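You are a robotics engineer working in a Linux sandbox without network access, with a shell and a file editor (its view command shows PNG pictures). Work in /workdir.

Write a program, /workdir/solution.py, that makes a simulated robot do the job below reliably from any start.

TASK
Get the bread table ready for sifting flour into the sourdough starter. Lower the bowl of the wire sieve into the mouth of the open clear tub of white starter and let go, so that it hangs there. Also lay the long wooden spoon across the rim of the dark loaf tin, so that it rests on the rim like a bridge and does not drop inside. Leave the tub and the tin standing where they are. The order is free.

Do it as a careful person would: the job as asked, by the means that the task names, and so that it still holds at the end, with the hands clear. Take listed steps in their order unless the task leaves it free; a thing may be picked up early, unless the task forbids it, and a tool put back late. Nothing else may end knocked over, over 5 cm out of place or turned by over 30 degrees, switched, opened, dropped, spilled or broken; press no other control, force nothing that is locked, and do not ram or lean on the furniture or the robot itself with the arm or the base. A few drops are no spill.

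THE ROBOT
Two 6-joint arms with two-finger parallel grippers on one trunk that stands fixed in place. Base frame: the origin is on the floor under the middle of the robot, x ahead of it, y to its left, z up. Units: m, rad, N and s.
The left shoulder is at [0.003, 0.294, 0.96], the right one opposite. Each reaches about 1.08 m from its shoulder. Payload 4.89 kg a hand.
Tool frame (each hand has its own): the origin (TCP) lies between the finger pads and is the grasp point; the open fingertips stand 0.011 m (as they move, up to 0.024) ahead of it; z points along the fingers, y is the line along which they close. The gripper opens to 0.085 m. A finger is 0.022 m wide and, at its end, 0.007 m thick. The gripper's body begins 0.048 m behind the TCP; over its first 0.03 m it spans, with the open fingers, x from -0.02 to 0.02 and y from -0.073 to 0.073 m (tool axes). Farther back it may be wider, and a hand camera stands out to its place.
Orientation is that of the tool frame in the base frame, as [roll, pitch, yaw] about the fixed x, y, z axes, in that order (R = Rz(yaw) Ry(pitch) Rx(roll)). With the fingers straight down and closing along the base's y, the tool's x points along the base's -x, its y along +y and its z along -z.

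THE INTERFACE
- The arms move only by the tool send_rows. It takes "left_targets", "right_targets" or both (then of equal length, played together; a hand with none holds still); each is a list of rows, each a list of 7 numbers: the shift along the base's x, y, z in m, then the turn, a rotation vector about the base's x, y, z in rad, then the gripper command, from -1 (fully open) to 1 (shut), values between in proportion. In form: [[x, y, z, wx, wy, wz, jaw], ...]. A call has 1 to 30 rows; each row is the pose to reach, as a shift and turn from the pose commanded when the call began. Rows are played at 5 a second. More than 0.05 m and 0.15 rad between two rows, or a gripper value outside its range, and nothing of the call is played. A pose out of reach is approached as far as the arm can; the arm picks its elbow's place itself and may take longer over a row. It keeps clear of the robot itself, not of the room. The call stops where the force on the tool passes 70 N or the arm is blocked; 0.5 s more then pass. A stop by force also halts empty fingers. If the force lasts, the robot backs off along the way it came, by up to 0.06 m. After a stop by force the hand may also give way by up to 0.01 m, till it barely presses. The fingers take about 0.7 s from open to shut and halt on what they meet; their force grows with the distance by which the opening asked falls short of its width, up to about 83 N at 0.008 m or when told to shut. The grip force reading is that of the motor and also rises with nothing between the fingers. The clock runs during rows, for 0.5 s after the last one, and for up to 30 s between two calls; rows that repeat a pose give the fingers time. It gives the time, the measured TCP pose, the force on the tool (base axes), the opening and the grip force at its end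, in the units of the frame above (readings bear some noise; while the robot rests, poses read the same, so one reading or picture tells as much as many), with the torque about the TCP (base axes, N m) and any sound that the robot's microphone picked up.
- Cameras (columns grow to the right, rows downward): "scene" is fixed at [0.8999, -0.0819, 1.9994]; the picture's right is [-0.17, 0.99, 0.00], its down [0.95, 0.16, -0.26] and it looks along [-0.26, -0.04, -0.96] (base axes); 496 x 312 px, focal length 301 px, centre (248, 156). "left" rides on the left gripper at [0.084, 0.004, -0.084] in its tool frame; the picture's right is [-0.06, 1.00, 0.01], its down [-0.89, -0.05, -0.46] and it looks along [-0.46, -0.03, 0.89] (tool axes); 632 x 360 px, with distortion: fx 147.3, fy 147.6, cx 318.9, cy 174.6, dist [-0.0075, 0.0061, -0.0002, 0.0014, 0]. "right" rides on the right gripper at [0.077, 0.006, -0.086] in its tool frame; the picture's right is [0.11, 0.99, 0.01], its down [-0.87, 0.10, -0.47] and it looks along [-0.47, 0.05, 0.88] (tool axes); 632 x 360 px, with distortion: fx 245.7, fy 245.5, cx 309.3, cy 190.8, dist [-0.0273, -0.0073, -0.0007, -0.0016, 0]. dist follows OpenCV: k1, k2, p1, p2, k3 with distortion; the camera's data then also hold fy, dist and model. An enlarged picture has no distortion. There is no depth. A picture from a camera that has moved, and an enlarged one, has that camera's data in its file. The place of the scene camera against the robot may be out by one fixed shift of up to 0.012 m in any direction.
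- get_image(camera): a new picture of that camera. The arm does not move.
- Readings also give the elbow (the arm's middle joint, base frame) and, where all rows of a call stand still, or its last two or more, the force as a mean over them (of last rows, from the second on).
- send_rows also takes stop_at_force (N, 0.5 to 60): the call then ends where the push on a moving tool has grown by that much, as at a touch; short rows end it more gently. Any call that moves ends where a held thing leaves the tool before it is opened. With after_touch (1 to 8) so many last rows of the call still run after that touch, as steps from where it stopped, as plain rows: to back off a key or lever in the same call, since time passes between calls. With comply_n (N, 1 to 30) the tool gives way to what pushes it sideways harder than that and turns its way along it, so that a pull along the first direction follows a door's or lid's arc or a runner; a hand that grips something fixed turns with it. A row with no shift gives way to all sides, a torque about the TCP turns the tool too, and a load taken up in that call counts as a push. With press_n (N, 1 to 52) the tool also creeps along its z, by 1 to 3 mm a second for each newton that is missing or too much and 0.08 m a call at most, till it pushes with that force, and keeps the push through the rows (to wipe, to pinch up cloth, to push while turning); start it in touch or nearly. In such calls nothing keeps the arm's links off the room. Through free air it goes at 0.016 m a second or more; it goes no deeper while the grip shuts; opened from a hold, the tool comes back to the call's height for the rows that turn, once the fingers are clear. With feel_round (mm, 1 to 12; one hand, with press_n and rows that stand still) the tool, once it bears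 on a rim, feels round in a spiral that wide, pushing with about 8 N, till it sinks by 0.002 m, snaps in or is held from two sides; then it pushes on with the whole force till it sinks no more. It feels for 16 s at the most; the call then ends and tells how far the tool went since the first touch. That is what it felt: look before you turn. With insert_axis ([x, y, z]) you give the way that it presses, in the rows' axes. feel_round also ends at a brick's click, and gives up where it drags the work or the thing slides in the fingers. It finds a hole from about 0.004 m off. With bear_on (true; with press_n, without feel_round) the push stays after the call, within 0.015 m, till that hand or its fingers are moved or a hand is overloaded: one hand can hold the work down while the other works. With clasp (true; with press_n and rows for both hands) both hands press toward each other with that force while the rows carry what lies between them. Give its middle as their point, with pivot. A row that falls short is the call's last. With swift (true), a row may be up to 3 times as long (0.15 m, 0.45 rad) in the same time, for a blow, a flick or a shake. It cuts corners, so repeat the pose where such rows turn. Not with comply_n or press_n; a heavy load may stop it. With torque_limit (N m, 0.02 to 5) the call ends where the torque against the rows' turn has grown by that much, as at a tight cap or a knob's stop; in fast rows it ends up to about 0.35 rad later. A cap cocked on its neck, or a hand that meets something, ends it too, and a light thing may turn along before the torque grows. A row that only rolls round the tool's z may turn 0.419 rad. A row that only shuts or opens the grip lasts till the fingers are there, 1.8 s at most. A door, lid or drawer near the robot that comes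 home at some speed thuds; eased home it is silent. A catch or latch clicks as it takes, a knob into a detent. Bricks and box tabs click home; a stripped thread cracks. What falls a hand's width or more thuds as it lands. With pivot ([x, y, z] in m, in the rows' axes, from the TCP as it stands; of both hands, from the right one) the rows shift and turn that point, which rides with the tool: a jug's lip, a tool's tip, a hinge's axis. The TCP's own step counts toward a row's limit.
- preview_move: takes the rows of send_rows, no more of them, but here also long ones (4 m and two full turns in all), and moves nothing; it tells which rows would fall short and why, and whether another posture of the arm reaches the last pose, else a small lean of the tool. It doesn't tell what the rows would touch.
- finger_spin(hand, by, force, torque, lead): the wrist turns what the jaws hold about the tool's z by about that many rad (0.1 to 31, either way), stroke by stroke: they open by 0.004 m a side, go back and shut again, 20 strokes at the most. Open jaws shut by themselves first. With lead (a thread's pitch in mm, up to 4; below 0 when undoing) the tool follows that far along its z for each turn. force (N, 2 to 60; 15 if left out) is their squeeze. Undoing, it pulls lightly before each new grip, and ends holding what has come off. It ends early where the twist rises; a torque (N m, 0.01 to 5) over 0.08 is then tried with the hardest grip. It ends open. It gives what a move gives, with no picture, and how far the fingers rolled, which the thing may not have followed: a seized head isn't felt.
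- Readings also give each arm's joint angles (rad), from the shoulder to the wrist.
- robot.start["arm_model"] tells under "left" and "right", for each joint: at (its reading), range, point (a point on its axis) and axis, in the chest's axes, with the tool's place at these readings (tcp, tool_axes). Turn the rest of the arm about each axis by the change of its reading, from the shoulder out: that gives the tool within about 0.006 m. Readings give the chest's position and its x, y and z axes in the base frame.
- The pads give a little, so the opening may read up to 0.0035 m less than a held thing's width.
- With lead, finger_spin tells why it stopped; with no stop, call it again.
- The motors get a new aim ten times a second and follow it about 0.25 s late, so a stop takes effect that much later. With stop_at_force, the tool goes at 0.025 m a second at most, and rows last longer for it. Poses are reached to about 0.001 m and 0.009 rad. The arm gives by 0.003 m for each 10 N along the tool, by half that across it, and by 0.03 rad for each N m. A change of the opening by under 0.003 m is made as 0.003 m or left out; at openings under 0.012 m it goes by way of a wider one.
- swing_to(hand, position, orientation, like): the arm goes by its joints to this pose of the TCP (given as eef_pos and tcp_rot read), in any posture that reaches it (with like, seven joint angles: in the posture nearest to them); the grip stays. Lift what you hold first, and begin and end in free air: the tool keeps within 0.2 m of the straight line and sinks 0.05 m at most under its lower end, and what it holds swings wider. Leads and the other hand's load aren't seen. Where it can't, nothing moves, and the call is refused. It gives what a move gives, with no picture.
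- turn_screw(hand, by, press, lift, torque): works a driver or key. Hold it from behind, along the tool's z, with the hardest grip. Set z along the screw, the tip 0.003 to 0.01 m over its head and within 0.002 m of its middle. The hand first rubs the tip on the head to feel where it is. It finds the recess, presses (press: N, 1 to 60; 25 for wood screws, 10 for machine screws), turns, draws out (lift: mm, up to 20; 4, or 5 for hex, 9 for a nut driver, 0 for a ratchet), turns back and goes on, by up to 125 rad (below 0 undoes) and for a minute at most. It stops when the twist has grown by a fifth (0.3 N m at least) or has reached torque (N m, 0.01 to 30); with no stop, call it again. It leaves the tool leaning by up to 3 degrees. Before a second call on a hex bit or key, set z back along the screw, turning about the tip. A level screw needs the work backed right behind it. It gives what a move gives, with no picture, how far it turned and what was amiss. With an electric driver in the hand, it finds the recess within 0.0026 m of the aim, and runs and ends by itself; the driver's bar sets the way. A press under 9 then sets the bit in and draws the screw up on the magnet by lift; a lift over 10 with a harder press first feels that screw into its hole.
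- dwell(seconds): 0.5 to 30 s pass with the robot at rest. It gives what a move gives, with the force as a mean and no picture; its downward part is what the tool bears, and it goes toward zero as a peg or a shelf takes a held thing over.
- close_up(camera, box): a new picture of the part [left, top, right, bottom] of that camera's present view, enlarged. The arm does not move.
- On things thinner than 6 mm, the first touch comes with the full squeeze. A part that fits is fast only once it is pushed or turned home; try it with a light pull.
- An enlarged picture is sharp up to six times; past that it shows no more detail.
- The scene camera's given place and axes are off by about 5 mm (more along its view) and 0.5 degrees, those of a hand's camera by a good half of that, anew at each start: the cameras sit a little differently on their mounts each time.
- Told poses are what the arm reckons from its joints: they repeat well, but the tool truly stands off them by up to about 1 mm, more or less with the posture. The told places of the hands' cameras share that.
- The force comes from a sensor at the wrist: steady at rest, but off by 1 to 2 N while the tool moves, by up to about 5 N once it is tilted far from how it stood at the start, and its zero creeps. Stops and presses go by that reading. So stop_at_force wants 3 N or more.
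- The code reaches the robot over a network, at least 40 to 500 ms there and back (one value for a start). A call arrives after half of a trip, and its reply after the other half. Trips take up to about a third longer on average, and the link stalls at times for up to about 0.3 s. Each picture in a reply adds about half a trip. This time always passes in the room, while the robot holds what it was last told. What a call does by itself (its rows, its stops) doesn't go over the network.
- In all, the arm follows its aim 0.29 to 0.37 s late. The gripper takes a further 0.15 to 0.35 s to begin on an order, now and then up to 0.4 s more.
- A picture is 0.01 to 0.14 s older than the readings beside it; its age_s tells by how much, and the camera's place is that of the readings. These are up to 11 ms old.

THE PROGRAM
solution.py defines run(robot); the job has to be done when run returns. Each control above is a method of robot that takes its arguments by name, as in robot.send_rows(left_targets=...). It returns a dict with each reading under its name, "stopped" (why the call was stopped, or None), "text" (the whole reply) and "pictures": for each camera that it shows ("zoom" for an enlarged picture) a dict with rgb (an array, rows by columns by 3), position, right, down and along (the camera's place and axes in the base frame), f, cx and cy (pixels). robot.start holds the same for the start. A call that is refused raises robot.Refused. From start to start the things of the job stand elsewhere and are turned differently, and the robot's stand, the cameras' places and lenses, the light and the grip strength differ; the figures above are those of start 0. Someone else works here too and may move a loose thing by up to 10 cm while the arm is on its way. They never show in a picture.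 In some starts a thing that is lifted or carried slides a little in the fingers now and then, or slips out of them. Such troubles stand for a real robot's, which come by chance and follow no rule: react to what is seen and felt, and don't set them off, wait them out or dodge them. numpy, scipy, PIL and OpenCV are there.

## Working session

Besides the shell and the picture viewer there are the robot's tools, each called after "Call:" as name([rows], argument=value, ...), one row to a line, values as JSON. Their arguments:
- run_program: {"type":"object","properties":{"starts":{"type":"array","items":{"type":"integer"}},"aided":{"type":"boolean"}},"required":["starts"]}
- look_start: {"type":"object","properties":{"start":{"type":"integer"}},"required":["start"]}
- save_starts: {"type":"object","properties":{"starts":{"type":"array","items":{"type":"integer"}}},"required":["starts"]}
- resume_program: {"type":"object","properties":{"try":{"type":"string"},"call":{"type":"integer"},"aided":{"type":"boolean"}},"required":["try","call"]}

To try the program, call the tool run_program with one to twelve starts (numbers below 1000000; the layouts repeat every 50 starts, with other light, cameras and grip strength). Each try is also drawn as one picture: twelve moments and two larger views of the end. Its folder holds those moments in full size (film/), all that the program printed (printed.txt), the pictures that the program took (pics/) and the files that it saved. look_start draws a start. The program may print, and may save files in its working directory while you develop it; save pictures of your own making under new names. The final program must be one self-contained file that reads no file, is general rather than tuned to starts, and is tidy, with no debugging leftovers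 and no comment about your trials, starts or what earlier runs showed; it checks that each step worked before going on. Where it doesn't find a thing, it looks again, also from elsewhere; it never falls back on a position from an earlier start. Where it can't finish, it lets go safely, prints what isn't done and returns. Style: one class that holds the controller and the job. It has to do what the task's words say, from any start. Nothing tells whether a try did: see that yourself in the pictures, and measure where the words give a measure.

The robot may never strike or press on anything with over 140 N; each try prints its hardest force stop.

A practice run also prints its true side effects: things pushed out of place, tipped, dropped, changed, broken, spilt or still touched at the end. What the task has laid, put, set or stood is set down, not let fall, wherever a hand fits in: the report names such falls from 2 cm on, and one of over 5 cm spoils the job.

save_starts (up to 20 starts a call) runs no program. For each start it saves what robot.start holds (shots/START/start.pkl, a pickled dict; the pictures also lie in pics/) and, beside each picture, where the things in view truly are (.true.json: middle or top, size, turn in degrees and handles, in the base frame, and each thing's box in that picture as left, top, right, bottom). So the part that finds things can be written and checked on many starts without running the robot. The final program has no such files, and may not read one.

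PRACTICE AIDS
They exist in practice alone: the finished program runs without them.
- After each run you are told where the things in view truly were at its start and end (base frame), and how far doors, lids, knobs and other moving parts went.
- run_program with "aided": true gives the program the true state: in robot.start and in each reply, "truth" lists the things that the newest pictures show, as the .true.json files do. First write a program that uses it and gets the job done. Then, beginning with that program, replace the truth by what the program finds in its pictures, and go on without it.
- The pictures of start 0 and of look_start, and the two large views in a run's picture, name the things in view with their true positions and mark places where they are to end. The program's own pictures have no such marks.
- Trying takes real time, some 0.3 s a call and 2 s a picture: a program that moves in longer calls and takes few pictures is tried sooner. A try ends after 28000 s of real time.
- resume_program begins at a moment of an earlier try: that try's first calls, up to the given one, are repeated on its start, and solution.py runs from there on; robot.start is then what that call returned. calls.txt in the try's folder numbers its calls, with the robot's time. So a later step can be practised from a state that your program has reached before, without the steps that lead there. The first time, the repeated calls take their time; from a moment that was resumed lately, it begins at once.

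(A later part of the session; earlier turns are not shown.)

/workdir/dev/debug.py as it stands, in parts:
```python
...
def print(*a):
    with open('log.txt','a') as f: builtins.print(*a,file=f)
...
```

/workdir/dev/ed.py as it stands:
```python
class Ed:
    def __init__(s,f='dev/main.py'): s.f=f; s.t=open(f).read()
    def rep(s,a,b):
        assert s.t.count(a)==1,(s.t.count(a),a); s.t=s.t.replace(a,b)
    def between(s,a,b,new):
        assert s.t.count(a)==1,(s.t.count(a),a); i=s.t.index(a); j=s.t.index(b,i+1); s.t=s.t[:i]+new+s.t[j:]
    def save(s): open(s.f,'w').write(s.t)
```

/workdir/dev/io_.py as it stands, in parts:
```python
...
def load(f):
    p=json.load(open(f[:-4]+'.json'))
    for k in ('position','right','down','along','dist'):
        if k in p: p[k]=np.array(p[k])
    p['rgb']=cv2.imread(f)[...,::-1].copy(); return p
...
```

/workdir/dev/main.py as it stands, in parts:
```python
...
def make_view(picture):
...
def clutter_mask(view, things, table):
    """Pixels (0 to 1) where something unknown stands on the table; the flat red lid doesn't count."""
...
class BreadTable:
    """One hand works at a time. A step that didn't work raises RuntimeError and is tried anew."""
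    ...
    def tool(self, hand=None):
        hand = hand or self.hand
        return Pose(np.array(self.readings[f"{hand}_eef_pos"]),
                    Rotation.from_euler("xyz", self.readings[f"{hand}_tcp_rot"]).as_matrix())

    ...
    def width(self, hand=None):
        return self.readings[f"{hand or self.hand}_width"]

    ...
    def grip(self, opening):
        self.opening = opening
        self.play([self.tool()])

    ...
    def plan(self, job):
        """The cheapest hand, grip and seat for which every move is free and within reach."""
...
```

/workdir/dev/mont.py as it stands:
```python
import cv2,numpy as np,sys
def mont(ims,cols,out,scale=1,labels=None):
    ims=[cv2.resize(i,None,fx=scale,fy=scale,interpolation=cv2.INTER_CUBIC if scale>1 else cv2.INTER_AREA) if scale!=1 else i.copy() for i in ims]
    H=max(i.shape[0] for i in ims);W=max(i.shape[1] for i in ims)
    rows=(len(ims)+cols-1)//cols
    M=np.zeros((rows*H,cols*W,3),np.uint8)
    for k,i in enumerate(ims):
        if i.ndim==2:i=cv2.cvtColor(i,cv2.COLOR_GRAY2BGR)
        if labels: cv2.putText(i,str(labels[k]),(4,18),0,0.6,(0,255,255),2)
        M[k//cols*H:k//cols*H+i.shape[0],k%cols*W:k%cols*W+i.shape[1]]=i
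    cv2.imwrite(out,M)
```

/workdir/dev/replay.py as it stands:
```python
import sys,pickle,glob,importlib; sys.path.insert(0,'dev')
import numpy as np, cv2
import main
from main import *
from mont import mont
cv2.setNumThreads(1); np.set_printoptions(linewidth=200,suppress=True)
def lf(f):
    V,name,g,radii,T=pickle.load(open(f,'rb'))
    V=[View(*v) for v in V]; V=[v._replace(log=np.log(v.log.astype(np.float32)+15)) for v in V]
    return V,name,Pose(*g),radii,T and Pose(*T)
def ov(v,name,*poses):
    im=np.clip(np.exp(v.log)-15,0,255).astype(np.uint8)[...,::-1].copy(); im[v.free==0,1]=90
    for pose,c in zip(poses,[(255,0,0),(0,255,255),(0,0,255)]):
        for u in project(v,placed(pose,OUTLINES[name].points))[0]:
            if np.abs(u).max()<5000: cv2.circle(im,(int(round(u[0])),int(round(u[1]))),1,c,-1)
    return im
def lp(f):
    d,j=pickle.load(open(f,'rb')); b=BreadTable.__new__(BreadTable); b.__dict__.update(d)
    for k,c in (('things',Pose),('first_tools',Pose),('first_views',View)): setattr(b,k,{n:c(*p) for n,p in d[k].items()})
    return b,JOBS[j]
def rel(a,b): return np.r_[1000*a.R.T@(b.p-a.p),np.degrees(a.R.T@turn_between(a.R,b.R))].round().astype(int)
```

View /workdir/runs/017_start86/film.png

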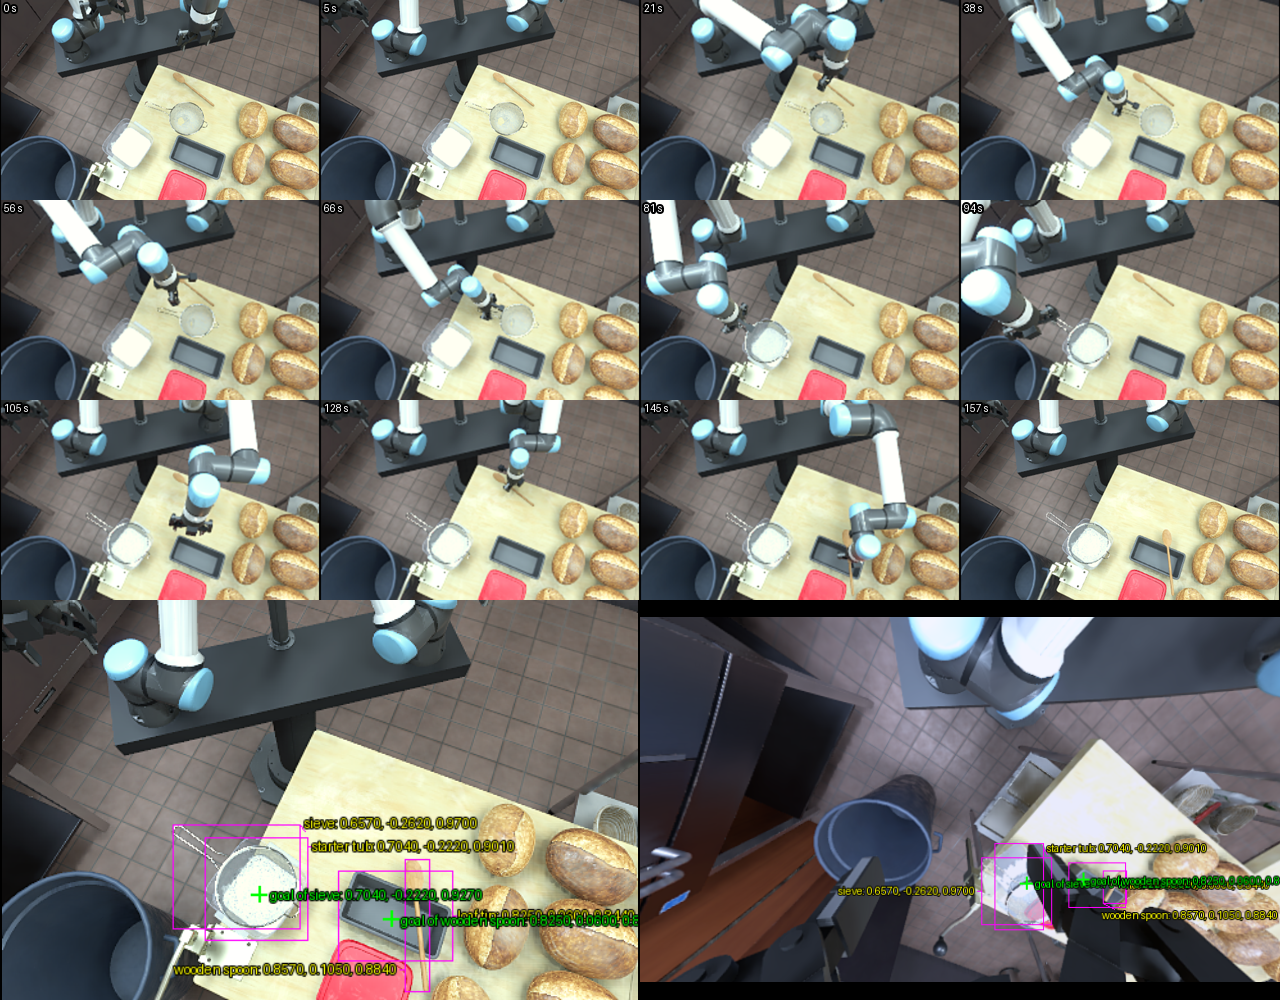

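```bash
cd /workdir && export OMP_NUM_THREADS=1; grep "plan " runs/01[3-7]*/log.txt | grep -v "along\[0.147\] side\[0\] lean\[0\]" | grep -v "left along\[0.02\] side\[3.142\] lean\[0\] seat\[ *0\. *-*1.571\]" | sed 's/runs.//; s/.log.txt//'; cat > dev/u9.py <<'E'
from replay import *
ims=[]
for f in sys.argv[1:]:
    b,job=lp(sorted(glob.glob(f'runs/{f}/plan*.pkl'))[-1]); v=b.first_views['scene']
    im=np.clip(np.exp(v.log)-15,0,255).astype(np.uint8)[...,::-1].copy()
    m=im.copy(); m[...,0]=np.clip(m[...,0]+255*b.clutter,0,255); m[...,1]=m[...,1]*(1-b.clutter)
    ims+=[im[100:,80:440],m[100:,80:440]]
mont(ims,2,'dev/o.jpg',1.6)
E
python dev/u9.py 017_start86 017_start88 017_start102
```

```text
013_start62:[52] plan left along[0.02] side[3.142] lean[0] seat[-0.03  -1.571] (0s)
013_start63:[71] plan left along[0.02] side[3.142] lean[0.2] seat[ 0.    -1.571] (1s)
013_start64:[55] plan left along[0.02] side[3.142] lean[-0.4] seat[0.    1.571] (1s)
013_start65:[55] plan left along[0.042] side[3.142] lean[0] seat[ 0.    -1.571] (2s)
013_start66:[17] plan right along[0.147] side[3.142] lean[0] seat[0.    3.142] (0s)
013_start71:[55] plan left along[0.042] side[3.142] lean[0] seat[ 0.    -1.571] (1s)
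013_start73:[50] plan left along[0.02] side[3.142] lean[0] seat[-0.055 -1.571] (0s)
016_start72:[56] plan left along[0.02] side[3.142] lean[-0.2] seat[0.    1.571] (1s)
016_start72:[79] plan left along[0.02] side[3.142] lean[-0.2] seat[0.    1.571] (1s)
016_start74:[305] plan left along[0.042] side[3.142] lean[0] seat[0.    1.571] (1s)
016_start75:[58] plan left along[0.02] side[3.142] lean[0.2] seat[ 0.    -1.571] (1s)
016_start76:[74] plan left along[0.042] side[3.142] lean[0] seat[ 0.    -1.571] (1s)
016_start79:[19] plan right along[0.147] side[0] lean[-0.2] seat[0.    3.142] (0s)
016_start79:[55] plan left along[0.02] side[3.142] lean[-0.2] seat[0.    1.571] (1s)
016_start79:[74] plan left along[0.02] side[3.142] lean[-0.2] seat[0.    1.571] (1s)
016_start83:[64] plan left along[0.042] side[3.142] lean[0] seat[ 0.    -1.571] (2s)
016_start84:[58] plan left along[0.02] side[3.142] lean[0.4] seat[ 0.    -1.571] (1s)
017_start100:[19] plan right along[0.147] side[0] lean[0.4] seat[0. 0.] (1s)
017_start100:[53] plan left along[0.02] side[3.142] lean[0.4] seat[ 0.    -1.571] (1s)
017_start100:[72] plan left along[0.02] side[3.142] lean[0.4] seat[ 0.    -1.571] (1s)
017_start101:[55] plan left along[0.02] side[3.142] lean[0.2] seat[ 0.    -1.571] (1s)
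017_start102:[56] plan left along[0.02] side[3.142] lean[0.2] seat[-0.03  -1.131] (1s)
017_start103:[56] plan left along[0.02] side[3.142] lean[0.2] seat[ 0.    -1.571] (1s)
017_start104:[55] plan left along[0.042] side[3.142] lean[0.2] seat[ 0.    -1.571] (0s)
017_start86:[71] plan left along[0.02] side[3.142] lean[0] seat[-0.055 -1.131] (0s)
017_start87:[19] plan right along[0.147] side[3.142] lean[0] seat[0.    1.571] (0s)
017_start88:[19] plan right along[0.147] side[0] lean[0.2] seat[0. 0.] (0s)
017_start88:[52] plan left along[0.02] side[3.142] lean[0] seat[ 0.03  -1.571] (0s)
017_start89:[19] plan right along[0.147] side[3.142] lean[0] seat[0.    1.571] (0s)
```

View /workdir/dev/o.jpg

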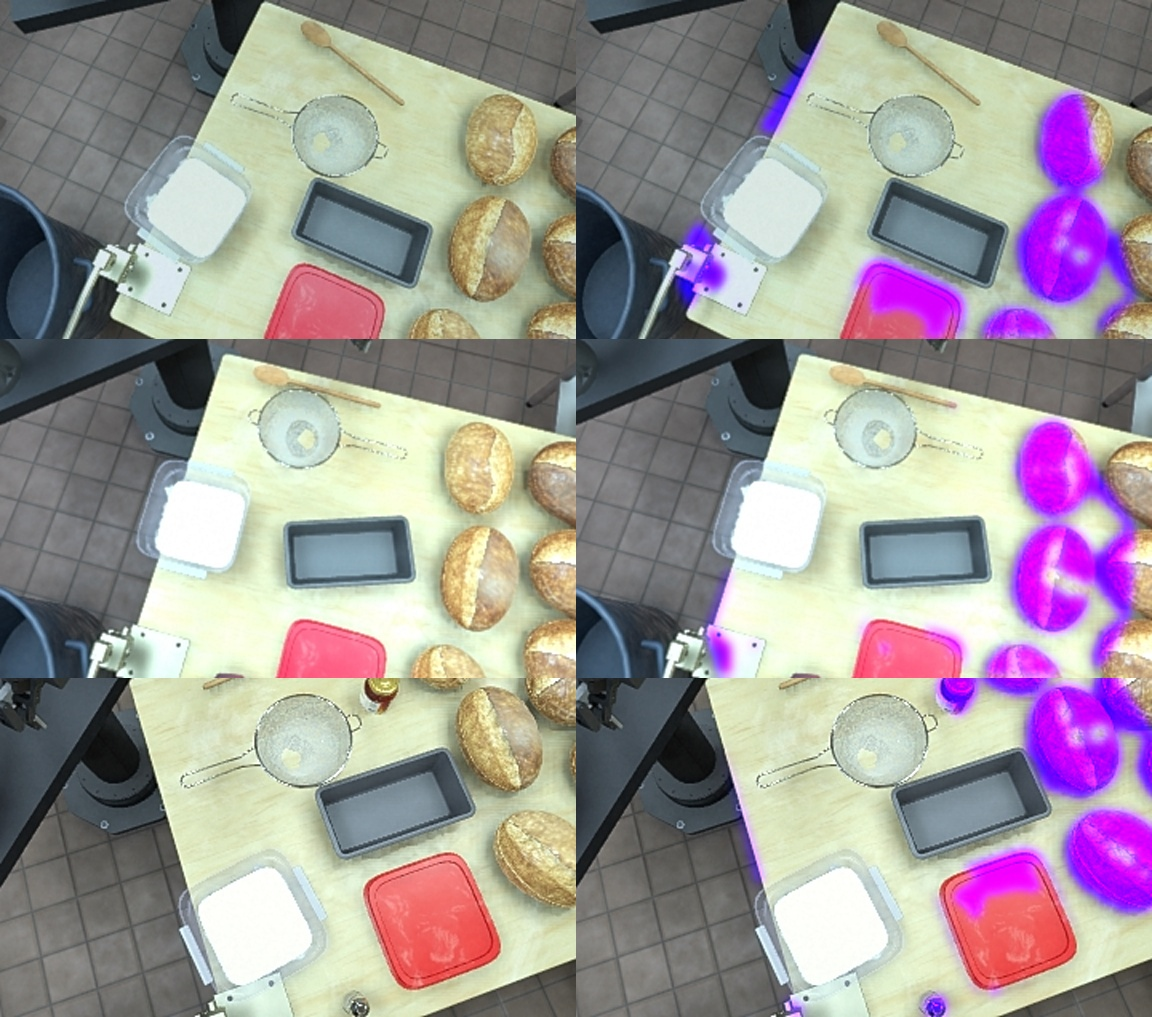

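```bash
cd /workdir && export OMP_NUM_THREADS=1; cat > dev/e4.py <<'E'
from ed import Ed
e=Ed()
e.rep('''    harmless = ndimage.binary_dilation(known | (r - g > 0.7), iterations=3)
''','''    red = r + b - 2 * g > 0.25
    lid = ndimage.binary_propagation(ndimage.binary_erosion(red, iterations=12), mask=red)
    harmless = ndimage.binary_dilation(known | lid, iterations=4)
''')
e.save()
E
python dev/e4.py; cat > dev/u10.py <<'E'
from replay import *
ims=[];L=[]
for r in sorted(glob.glob('runs/01[367]*')):
    P=sorted(glob.glob(f'{r}/plan*.pkl'))
    b,job=lp(P[0]); v=b.first_views['scene']
    import io_
    v=make_view(io_.load(sorted(glob.glob(r+'/pics/*scene.png'))[1]))
    c=clutter_mask(v,b.things,b.table)
    m=np.clip(np.exp(v.log)-15,0,255).astype(np.uint8)[...,::-1].copy()
    m[...,0]=np.clip(m[...,0]+255*c,0,255); m[...,1]=m[...,1]*(1-c)
    ims+=[m[100:,130:410]]; L.append(r[14:])
mont(ims,6,'dev/o.jpg',.9,L)
E
python dev/u10.py
```

```text
(no output)
```

View /workdir/dev/o.jpg

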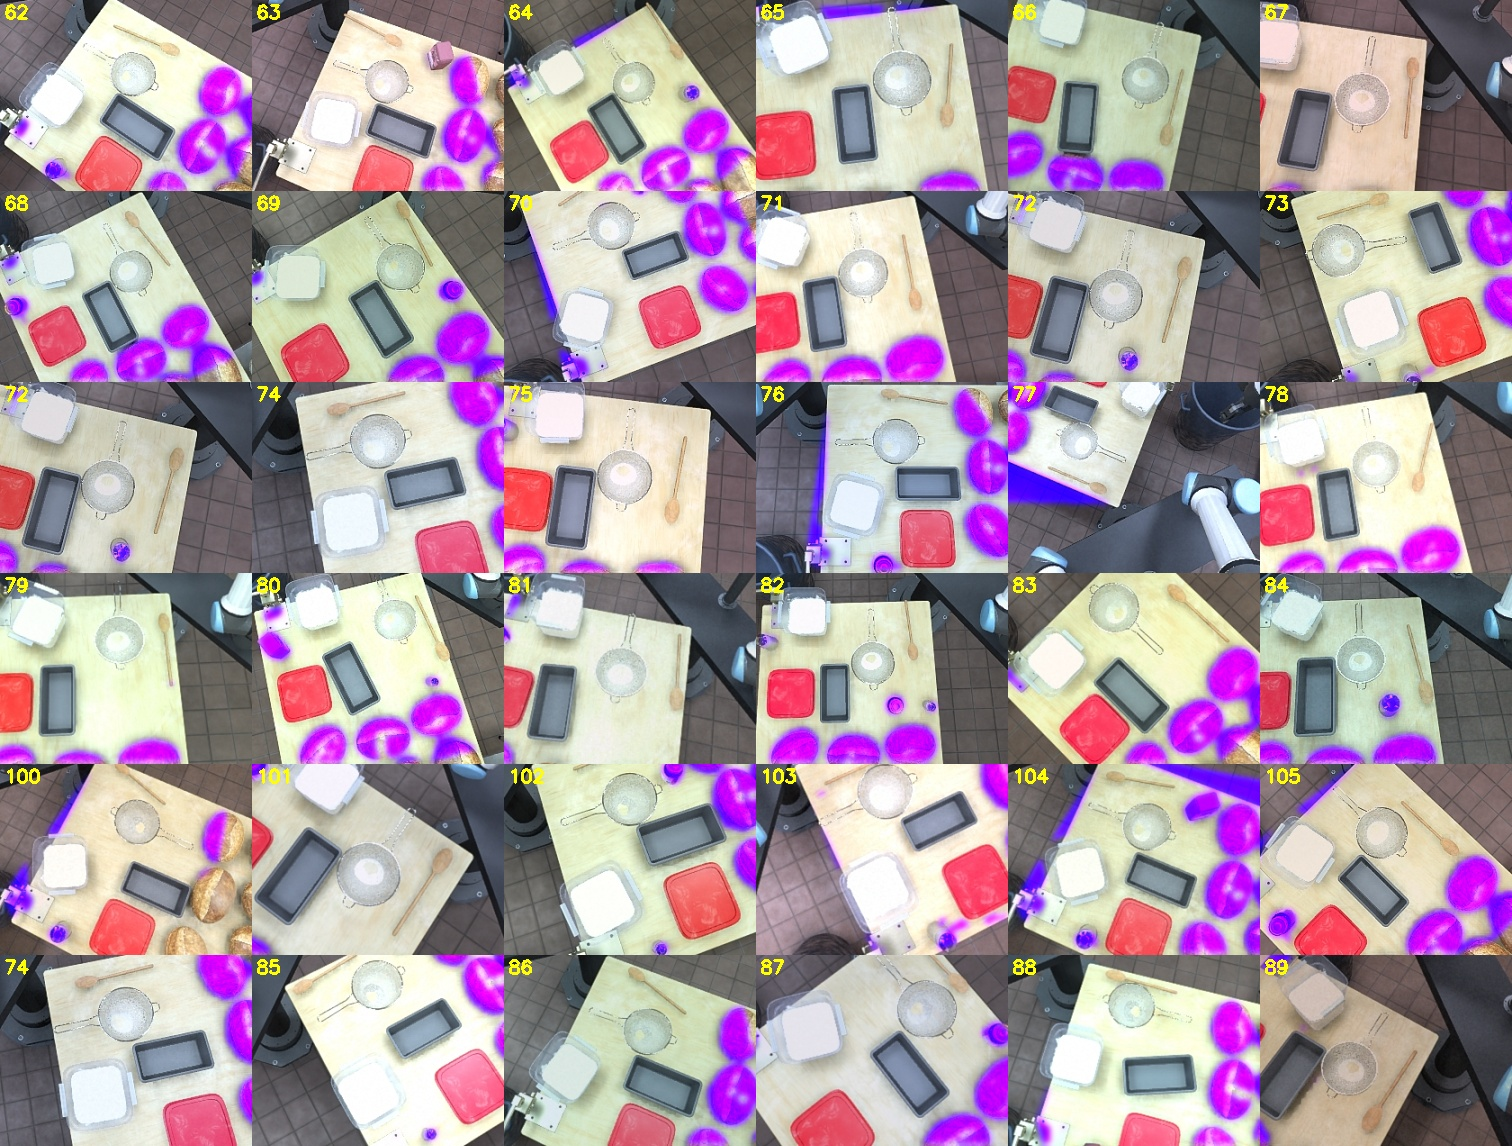

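```bash
cd /workdir && export OMP_NUM_THREADS=1; cat > dev/e5.py <<'E'
from ed import Ed
e=Ed()
e.rep('''    red = r + b - 2 * g > 0.25
    lid = ndimage.binary_propagation(ndimage.binary_erosion(red, iterations=12), mask=red)
''','''    red, crust = r + b - 2 * g > 0.35, r - b > 0.45
    lid = ndimage.binary_dilation(ndimage.binary_erosion(red, iterations=13), iterations=30, mask=red)
''')
e.rep("((top > harmless) & (unlike > 0.22))","(((top | crust) > harmless) & (unlike > 0.22))")
e.save()
E
python dev/e5.py; python dev/u10.py
```

```text
(no output)
```

View /workdir/dev/o.jpg

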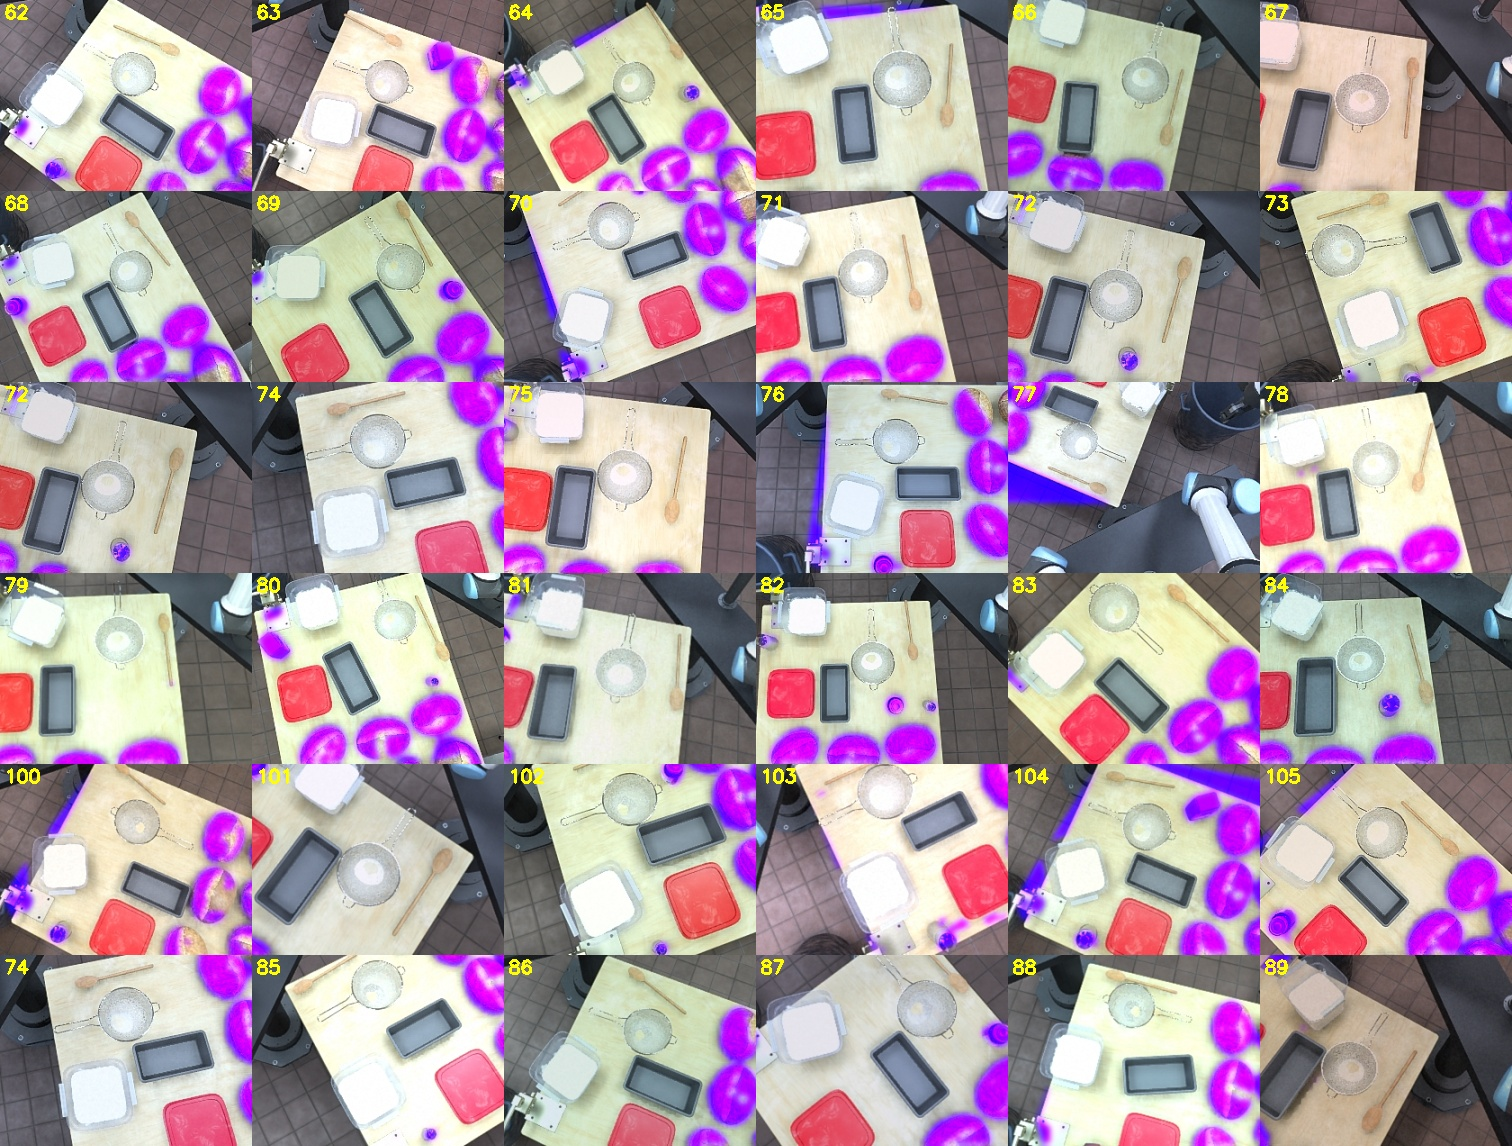

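```bash
cd /workdir && export OMP_NUM_THREADS=1; cat > dev/e6.py <<'E'
from ed import Ed
e=Ed()
e.rep("20 * abs(shift) + 4 * abs(skew)","60 * abs(shift) + 4 * abs(skew)")
e.rep("(0, -0.03, 0.03, -0.055, 0.055)","(0, -0.02, 0.02, -0.04, 0.04)")
e.save()
E
python dev/e6.py; cat > dev/u11.py <<'E'
from replay import *
import io_
for r in sorted(glob.glob('runs/01[367]*')):
    P=sorted(glob.glob(f'{r}/plan*.pkl'))
    b,job=lp(P[0])
    v=make_view(io_.load(sorted(glob.glob(r+'/pics/*scene.png'))[1]))
    c=clutter_mask(v,b.things,b.table); o=[]
    for f in P:
        b,job=lp(f); b.clutter=c
        try: m=b.plan(job)[-1]; o.append(m[0][0]+' '+' '.join(str(np.round(x[1:],2)) for x in m[1:]))
        except RuntimeError as e: o.append(str(e))
    print(r[5:],' | '.join(o))
E
python dev/u11.py
```

```text
013_start62 r [0.15] [0] [0] [0.   4.71] | l [0.02] [3.14] [0] [ 0.   -1.57]
013_start63 r [0.15] [0] [0] [0.   4.71] | r [0.15] [0] [0] [0.   4.71] | l [0.02] [3.14] [0.2] [ 0.   -1.57]
013_start64 r [0.15] [0] [0] [0.   3.14] | l [0.02] [3.14] [-0.4] [0.   1.57]
013_start65 r [0.15] [0] [0] [0. 0.] | l [0.04] [3.14] [0] [ 0.   -1.57]
013_start66 r [0.15] [3.14] [0] [0.   3.14] | l [0.02] [3.14] [0] [0.   1.57]
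013_start67 r [0.15] [0] [0] [0.   3.14] | l [0.02] [3.14] [0] [ 0.   -1.57] | l [0.02] [3.14] [0] [ 0.   -1.57]
013_start68 r [0.15] [0] [0] [0. 0.] | l [0.02] [3.14] [0] [ 0.   -1.57]
013_start69 r [0.15] [0] [0] [0.   4.71] | l [0.02] [3.14] [0] [ 0.   -1.57]
013_start70 r [0.15] [0] [0] [0.   1.57] | l [0.02] [3.14] [0] [ 0.   -1.57]
013_start71 r [0.15] [0] [0] [0.   3.14] | l [0.04] [3.14] [0] [ 0.   -1.57]
013_start72 r [0.15] [0] [0] [0. 0.]
013_start73 r [0.15] [0] [0] [0.   1.57] | l [0.02] [3.14] [0] [ 0.   -1.13]
016_start72 r [0.15] [0] [0] [0.   4.71] | l [0.02] [3.14] [-0.2] [0.   1.57] | l [0.02] [3.14] [-0.2] [0.   1.57]
016_start74 l [0.04] [3.14] [0] [0.   1.57] | l [0.02] [3.14] [0] [0.   1.57]
016_start75 r [0.15] [0] [0] [0.   4.71] | l [0.02] [3.14] [0.2] [ 0.   -1.57]
016_start76 r [0.15] [0] [0] [0.   4.71] | r [0.15] [0] [0] [0.   4.71] | l [0.04] [3.14] [0] [ 0.   -1.57]
016_start77 r [0.15] [0] [0] [0. 0.] | l [0.02] [3.14] [0] [ 0.   -1.57]
016_start78 r [0.15] [0] [0] [0.   3.14] | l [0.02] [3.14] [0] [0.   1.57]
016_start79 r [0.15] [0] [-0.2] [0.   3.14] | l [0.02] [3.14] [-0.2] [0.   1.57] | l [0.02] [3.14] [-0.2] [0.   1.57]
016_start80 r [0.15] [0] [0] [0. 0.] | l [0.02] [3.14] [0] [ 0.   -1.57]
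016_start81 r [0.15] [0] [0] [0.   1.57] | l [0.02] [3.14] [0] [ 0.   -1.57]
016_start82 r [0.15] [0] [0] [0.   4.71] | r [0.15] [0] [0] [0.   4.71] | l [0.02] [3.14] [0] [ 0.   -1.57]
016_start83 r [0.15] [0] [0] [0. 0.] | r [0.15] [0] [0] [0. 0.] | l [0.04] [3.14] [0] [ 0.   -1.57]
016_start84 r [0.15] [0] [0] [0.   1.57] | l [0.02] [3.14] [0.4] [ 0.   -1.57]
017_start100 r [0.15] [0] [0.4] [0. 0.] | l [0.02] [3.14] [0.4] [ 0.   -1.57] | l [0.02] [3.14] [0.4] [ 0.   -1.57]
017_start101 r [0.15] [0] [0] [0.   1.57] | l [0.02] [3.14] [0.2] [ 0.   -1.57]
017_start102 r [0.15] [0] [0] [0.   1.57] | l [0.02] [3.14] [-0.4] [0.   1.57]
017_start103 r [0.15] [0] [0] [0.   1.57] | l [0.02] [3.14] [0.2] [ 0.   -1.57]
017_start104 r [0.15] [0] [0] [0.   1.57] | l [0.04] [3.14] [0.2] [ 0.   -1.57]
017_start105 r [0.15] [0] [0] [0.   4.71] | l [0.02] [3.14] [0] [ 0.   -1.57]
017_start74 r [0.15] [0] [0] [0.   3.14] | l [0.02] [3.14] [0] [0.   1.57]
017_start85 r [0.15] [0] [0] [0.   4.71] | l [0.02] [3.14] [0] [ 0.   -1.57]
017_start86 r [0.15] [0] [0] [0.   4.71] | r [0.15] [0] [0] [0.   4.71] | l [0.02] [3.14] [0] [ 0.   -1.57]
017_start87 r [0.15] [3.14] [0] [0.   1.57] | l [0.02] [3.14] [0] [ 0.   -1.57]
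017_start88 r [0.15] [0] [0.2] [0. 0.] | l [0.02] [3.14] [0] [ 0.   -1.57]
017_start89 r [0.15] [3.14] [0] [0.   1.57] | l [0.02] [3.14] [0] [0.   1.57]
```

```bash
cd /workdir && cat > dev/slip.py <<'E'

# ---- dev only: simulated slip
_follow=BreadTable.follow; _deliver=BreadTable.deliver; SL={'done':set(),'left':None}
def deliver(self,job,seat):
    if job.thing not in SL['done']:
        rng=np.random.default_rng(int(1e6*self.things[job.thing].p[0])); SL['done'].add(job.thing); SL['left']=int(rng.choice([2,3,4,6,9,12,15]))
    try: return _deliver(self,job,seat)
    finally: SL['left']=None
def follow(self,poses):
    if SL['left'] is not None:
        if SL['left']<=len(poses):
            _follow(self,poses[:SL['left']]); SL['left']=None
            print(f'SLIP at {self.tool().p[2]-self.table:.2f}'); self.grip(self.width()+.025); self.grip(0); raise RuntimeError('slip')
        SL['left']-=len(poses)
    return _follow(self,poses)
BreadTable.follow=follow; BreadTable.deliver=deliver
E
cat dev/main.py dev/debug.py dev/slip.py > solution.py
```

```text
(no output)
```

Call:
run_program(starts=[106,107,108,109,110,111,112,113,114,115], aided=true)

```text
start 106: the program ran to its end; ended at 4588 s after 1463 calls; force stops 0; side effects: sieve was dropped, not set down; picture: runs/018_start106/film.png
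truly, at the start (base frame, m): sieve middle [0.637, 0.002, 0.854], turned 176.0 degrees; starter tub middle [0.5, -0.209, 0.902], turned -168.0 degrees; wooden spoon middle [0.744, 0.204, 0.818], turned 177.0 degrees; loaf tin middle [0.796, -0.161, 0.843], turned 176.0 degrees; can opener crank middle [0.373, -0.476, 0.939], turned to 0.0 degrees (shut 0.0, open 360.0)
truly, at the end (base frame, m): sieve middle [0.525, 0.452, 0.049], turned 81.0 degrees; starter tub middle [0.5, -0.209, 0.902], turned -168.0 degrees; wooden spoon middle [0.798, -0.16, 0.881], turned 86.0 degrees; loaf tin middle [0.796, -0.161, 0.843], turned 176.0 degrees; can opener crank middle [0.373, -0.476, 0.939], turned to 0.0 degrees (shut 0.0, open 360.0)
truly, parts that move: can opener crank turns from 0 (shut) to 360 (open) degrees: 0 at the start, 0 to 0 on the way, 0 at the end; can opener post slides from 0 (shut) to 189 (open) mm: -0 at the start, -0 to -0 on the way, -0 at the end
SLIP at 0.35 | Setback: slip | Setback: the sieve is nowhere to be seen | Setback: the sieve is nowhere to be seen | Setback: the sieve is nowhere to be seen | Setback: the sieve is nowhere to be seen | Setback: the sieve is nowhere to be seen | Setback: the sieve is nowhere to be seen | SLIP at 0.19 | Setback: slip | Setback: the sieve is nowhere to be seen | Setback: the sieve is nowhere to be seen | Setback: the sieve is nowhere to be seen | Setback: the sieve is nowhere to be seen | Setback: the sieve is nowhere to be seen | Setback: the sieve is nowhere to be seen | Setback: the sieve is nowhere to be seen | NOT done: the sieve hanging in the starter tub. | Done: the spoon lying across the loaf tin. | END calls 1463 clock 4587.8 cpu 2549 |

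start 107: the program ran to its end; ended at 440 s after 164 calls; force stops 0; side effects: sieve was dropped, not set down; picture: runs/018_start107/film.png
truly, at the start (base frame, m): sieve middle [0.48, -0.069, 0.948], turned -141.0 degrees; starter tub middle [0.578, -0.343, 1.002], turned 130.0 degrees; wooden spoon middle [0.402, 0.064, 0.907], turned 43.0 degrees; loaf tin middle [0.82, -0.046, 0.935], turned 41.0 degrees; lid middle [0.692, 0.2, 0.999], turned 20.0 degrees
truly, at the end (base frame, m): sieve middle [0.501, -0.217, 0.933], turned -114.0 degrees; starter tub middle [0.578, -0.343, 1.002], turned 130.0 degrees; wooden spoon middle [0.821, -0.047, 0.979], turned -50.0 degrees; loaf tin middle [0.82, -0.046, 0.935], turned 41.0 degrees
truly, parts that move: can opener crank turns from 0 (shut) to 360 (open) degrees: 0 at the start, 0 to 0 on the way, 0 at the end; can opener post slides from 0 (shut) to 211 (open) mm: -0 at the start, -0 to -0 on the way, -0 at the end
SLIP at 0.35 | Setback: slip | Setback: no hand can take the sieve to the tub | Setback: no hand can take the sieve to the tub | Setback: no hand can take the sieve to the tub | Setback: no hand can take the sieve to the tub | Setback: no hand can take the sieve to the tub | SLIP at 0.18 | Setback: slip | Setback: no hand can take the sieve to the tub | Setback: no hand can take the sieve to the tub | Setback: no hand can take the sieve to the tub | Setback: no hand can take the sieve to the tub | Setback: no hand can take the sieve to the tub | Setback: no hand can take the sieve to the tub | NOT done: the sieve hanging in the starter tub. | Done: the spoon lying across the loaf tin. | END calls 164 clock 439.6 cpu 223 |

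start 108: the program ran to its end; ended at 254 s after 163 calls; force stops 0; side effects: none; picture: runs/018_start108/film.png
truly, at the start (base frame, m): sieve middle [0.552, -0.01, 0.968], turned -134.0 degrees; starter tub middle [0.615, -0.239, 1.022], turned -132.0 degrees; wooden spoon middle [0.485, 0.214, 0.927], turned 24.0 degrees; loaf tin middle [0.808, 0.007, 0.954], turned -134.0 degrees
truly, at the end (base frame, m): sieve middle [0.667, -0.286, 1.101], turned -42.0 degrees; starter tub middle [0.615, -0.239, 1.022], turned -132.0 degrees; wooden spoon middle [0.807, 0.008, 0.996], turned 136.0 degrees; loaf tin middle [0.808, 0.007, 0.954], turned -134.0 degrees
truly, parts that move: can opener crank turns from 0 (shut) to 360 (open) degrees: 0 at the start, 0 to 0 on the way, 0 at the end; can opener post slides from 0 (shut) to 213 (open) mm: -0 at the start, -0 to -0 on the way, -0 at the end
SLIP at 0.35 | Setback: slip | SLIP at 0.20 | Setback: slip | Done: the sieve hanging in the starter tub. | Done: the spoon lying across the loaf tin. | END calls 163 clock 253.5 cpu 22 |

start 109: the program ran to its end; ended at 223 s after 137 calls; force stops 0; side effects: none; picture: runs/018_start109/film.png
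truly, at the start (base frame, m): sieve middle [0.491, 0.088, 0.947], turned -129.0 degrees; starter tub middle [0.628, -0.129, 1.0], turned 120.0 degrees; wooden spoon middle [0.377, 0.189, 0.907], turned -131.0 degrees; loaf tin middle [0.74, 0.13, 0.935], turned -129.0 degrees
truly, at the end (base frame, m): sieve middle [0.659, -0.189, 1.078], turned -60.0 degrees; starter tub middle [0.628, -0.129, 1.0], turned 120.0 degrees; wooden spoon middle [0.744, 0.13, 0.976], turned -39.0 degrees; loaf tin middle [0.74, 0.13, 0.935], turned -129.0 degrees
truly, parts that move: can opener crank turns from 0 (shut) to 360 (open) degrees: 0 at the start, 0 to 0 on the way, 0 at the end; can opener post slides from 0 (shut) to 209 (open) mm: -0 at the start, -0 to -0 on the way, -0 at the end
SLIP at 0.17 | Setback: slip | SLIP at 0.30 | Setback: slip | Done: the sieve hanging in the starter tub. | Done: the spoon lying across the loaf tin. | END calls 137 clock 222.6 cpu 13 |

start 110: the program ran to its end; ended at 232 s after 141 calls; force stops 0; side effects: none; picture: runs/018_start110/film.png
truly, at the start (base frame, m): sieve middle [0.537, 0.069, 0.923], turned -131.0 degrees; starter tub middle [0.708, -0.214, 0.975], turned 164.0 degrees; wooden spoon middle [0.418, 0.182, 0.884], turned -132.0 degrees; loaf tin middle [0.782, 0.099, 0.911], turned -131.0 degrees
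truly, at the end (base frame, m): sieve middle [0.692, -0.281, 1.051], turned -107.0 degrees; starter tub middle [0.708, -0.214, 0.975], turned 164.0 degrees; wooden spoon middle [0.785, 0.097, 0.952], turned -41.0 degrees; loaf tin middle [0.782, 0.099, 0.911], turned -131.0 degrees
truly, parts that move: can opener crank turns from 0 (shut) to 360 (open) degrees: 0 at the start, 0 to 0 on the way, 0 at the end; can opener post slides from 0 (shut) to 205 (open) mm: -0 at the start, -0 to -0 on the way, -0 at the end
SLIP at 0.34 | Setback: slip | SLIP at 0.16 | Setback: slip | Done: the sieve hanging in the starter tub. | Done: the spoon lying across the loaf tin. | END calls 141 clock 230.9 cpu 15 |

start 111: the program ran to its end; ended at 4643 s after 1426 calls; force stops 0; side effects: sieve was dropped, not set down; picture: runs/018_start111/film.png
truly, at the start (base frame, m): sieve middle [0.586, -0.007, 0.963], turned -139.0 degrees; starter tub middle [0.658, -0.242, 1.017], turned 136.0 degrees; wooden spoon middle [0.462, 0.131, 0.922], turned 23.0 degrees; loaf tin middle [0.861, -0.044, 0.949], turned 46.0 degrees
truly, at the end (base frame, m): sieve middle [0.058, -0.637, 0.038], turned 47.0 degrees; starter tub middle [0.658, -0.242, 1.017], turned 136.0 degrees; wooden spoon middle [0.861, -0.044, 0.99], turned 135.0 degrees; loaf tin middle [0.861, -0.044, 0.949], turned 46.0 degrees
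truly, parts that move: can opener crank turns from 0 (shut) to 360 (open) degrees: 0 at the start, 0 to 0 on the way, 0 at the end; can opener post slides from 0 (shut) to 213 (open) mm: -0 at the start, -0 to -0 on the way, -0 at the end
SLIP at 0.34 | Setback: slip | Setback: the sieve is nowhere to be seen | Setback: the sieve is nowhere to be seen | Setback: the sieve is nowhere to be seen | Setback: the sieve is nowhere to be seen | Setback: the sieve is nowhere to be seen | Setback: the sieve is nowhere to be seen | SLIP at 0.12 | Setback: slip | Setback: the sieve is nowhere to be seen | Setback: the sieve is nowhere to be seen | Setback: the sieve is nowhere to be seen | Setback: the sieve is nowhere to be seen | Setback: the sieve is nowhere to be seen | Setback: the sieve is nowhere to be seen | Setback: the sieve is nowhere to be seen | NOT done: the sieve hanging in the starter tub. | Done: the spoon lying across the loaf tin. | END calls 1426 clock 4643.1 cpu 2387 |

start 112: the program ran to its end; ended at 4499 s after 1391 calls; force stops 0; side effects: sieve was dropped, not set down; wooden spoon was dropped, not set down; picture: runs/018_start112/film.png
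truly, at the start (base frame, m): sieve middle [0.591, 0.006, 0.85], turned -133.0 degrees; starter tub middle [0.677, -0.238, 0.898], turned 135.0 degrees; wooden spoon middle [0.481, 0.144, 0.813], turned 55.0 degrees; loaf tin middle [0.818, 0.026, 0.84], turned -133.0 degrees; can opener crank middle [0.792, -0.499, 0.934], turned to 0.0 degrees (shut 0.0, open 360.0)
truly, at the end (base frame, m): sieve middle [0.142, -0.825, 0.019], turned 99.0 degrees; starter tub middle [0.677, -0.238, 0.898], turned 135.0 degrees; wooden spoon middle [0.837, 0.027, 0.882], turned -38.0 degrees; loaf tin middle [0.836, 0.029, 0.84], turned -129.0 degrees
truly, parts that move: can opener crank turns from 0 (shut) to 360 (open) degrees: 0 at the start, 0 to 0 on the way, 0 at the end; can opener post slides from 0 (shut) to 189 (open) mm: -0 at the start, -0 to -0 on the way, -0 at the end
SLIP at 0.35 | Setback: slip | Setback: the sieve is nowhere to be seen | Setback: the sieve is nowhere to be seen | Setback: the sieve is nowhere to be seen | Setback: the sieve is nowhere to be seen | Setback: the sieve is nowhere to be seen | Setback: the sieve is nowhere to be seen | SLIP at 0.24 | Setback: slip | Setback: the sieve is nowhere to be seen | Setback: the sieve is nowhere to be seen | Setback: the sieve is nowhere to be seen | Setback: the sieve is nowhere to be seen | Setback: the sieve is nowhere to be seen | Setback: the sieve is nowhere to be seen | Setback: the sieve is nowhere to be seen | NOT done: the sieve hanging in the starter tub. | Done: the spoon lying across the loaf tin. | END calls 1391 clock 4499.2 cpu 2617 |

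start 113: the program ran to its end; ended at 252 s after 147 calls; force stops 0; side effects: wooden spoon was dropped, not set down; sieve was dropped, not set down; picture: runs/018_start113/film.png
truly, at the start (base frame, m): sieve middle [0.61, -0.085, 0.847], turned -137.0 degrees; starter tub middle [0.697, -0.285, 0.894], turned 54.0 degrees; wooden spoon middle [0.416, 0.019, 0.812], turned 34.0 degrees; loaf tin middle [0.833, -0.081, 0.837], turned -137.0 degrees; bag of sugar middle [0.656, 0.19, 0.873], turned 161.0 degrees
truly, at the end (base frame, m): sieve middle [0.662, -0.336, 0.962], turned -127.0 degrees; starter tub middle [0.697, -0.285, 0.894], turned 54.0 degrees; wooden spoon middle [0.833, -0.083, 0.877], turned -47.0 degrees; loaf tin middle [0.833, -0.081, 0.837], turned -137.0 degrees
truly, parts that move: can opener crank turns from 0 (shut) to 360 (open) degrees: 0 at the start, 0 to 0 on the way, 0 at the end; can opener post slides from 0 (shut) to 185 (open) mm: -0 at the start, -0 to -0 on the way, -0 at the end
SLIP at 0.34 | Setback: slip | SLIP at 0.18 | Setback: slip | Done: the sieve hanging in the starter tub. | Done: the spoon lying across the loaf tin. | END calls 147 clock 251.8 cpu 27 |

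start 114: the program ran to its end; ended at 5022 s after 1422 calls; force stops 0; side effects: sieve on the floor; sieve was dropped, not set down; picture: runs/018_start114/film.png
truly, at the start (base frame, m): sieve middle [0.618, -0.114, 0.843], turned -140.0 degrees; starter tub middle [0.662, -0.362, 0.89], turned -48.0 degrees; wooden spoon middle [0.411, 0.031, 0.808], turned 36.0 degrees; loaf tin middle [0.839, -0.12, 0.834], turned -140.0 degrees
truly, at the end (base frame, m): sieve middle [-0.242, -0.175, 0.06], turned 65.0 degrees; starter tub middle [0.662, -0.362, 0.89], turned -48.0 degrees; wooden spoon middle [0.84, -0.119, 0.875], turned 130.0 degrees; loaf tin middle [0.84, -0.12, 0.834], turned -140.0 degrees
truly, parts that move: can opener crank turns from 0 (shut) to 360 (open) degrees: 0 at the start, 0 to 0 on the way, 0 at the end; can opener post slides from 0 (shut) to 184 (open) mm: -0 at the start, -0 to -0 on the way, -0 at the end
SLIP at 0.35 | Setback: slip | Setback: the sieve is nowhere to be seen | Setback: the sieve is nowhere to be seen | Setback: the sieve is nowhere to be seen | Setback: the sieve is nowhere to be seen | Setback: the sieve is nowhere to be seen | Setback: the sieve is nowhere to be seen | SLIP at 0.09 | Setback: slip | Setback: the sieve is nowhere to be seen | Setback: the sieve is nowhere to be seen | Setback: the sieve is nowhere to be seen | Setback: the sieve is nowhere to be seen | Setback: the sieve is nowhere to be seen | Setback: the sieve is nowhere to be seen | Setback: the sieve is nowhere to be seen | NOT done: the sieve hanging in the starter tub. | Done: the spoon lying across the loaf tin. | END calls 1422 clock 5021.6 cpu 2622 |

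start 115: the program ran to its end; ended at 4285 s after 1354 calls; force stops 0; side effects: sieve was dropped, not set down; picture: runs/018_start115/film.png
truly, at the start (base frame, m): sieve middle [0.507, -0.044, 0.974], turned -141.0 degrees; starter tub middle [0.647, -0.348, 1.028], turned -34.0 degrees; wooden spoon middle [0.476, 0.153, 0.933], turned 27.0 degrees; loaf tin middle [0.764, -0.054, 0.959], turned -141.0 degrees
truly, at the end (base frame, m): sieve middle [0.33, -0.032, 0.057], turned 165.0 degrees; starter tub middle [0.647, -0.348, 1.028], turned -34.0 degrees; wooden spoon middle [0.765, -0.051, 1.001], turned 130.0 degrees; loaf tin middle [0.764, -0.054, 0.959], turned -141.0 degrees
truly, parts that move: can opener crank turns from 0 (shut) to 360 (open) degrees: 0 at the start, 0 to 0 on the way, 0 at the end; can opener post slides from 0 (shut) to 213 (open) mm: -0 at the start, -0 to -0 on the way, -0 at the end
SLIP at 0.34 | Setback: slip | Setback: the sieve is nowhere to be seen | Setback: the sieve is nowhere to be seen | Setback: the sieve is nowhere to be seen | Setback: the sieve is nowhere to be seen | Setback: the sieve is nowhere to be seen | Setback: the sieve is nowhere to be seen | SLIP at 0.10 | Setback: slip | Setback: the sieve is nowhere to be seen | Setback: the sieve is nowhere to be seen | Setback: the sieve is nowhere to be seen | Setback: the sieve is nowhere to be seen | Setback: the sieve is nowhere to be seen | Setback: the sieve is nowhere to be seen | Setback: the sieve is nowhere to be seen | NOT done: the sieve hanging in the starter tub. | Done: the spoon lying across the loaf tin. | END calls 1354 clock 4285.4 cpu 2492 |
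```

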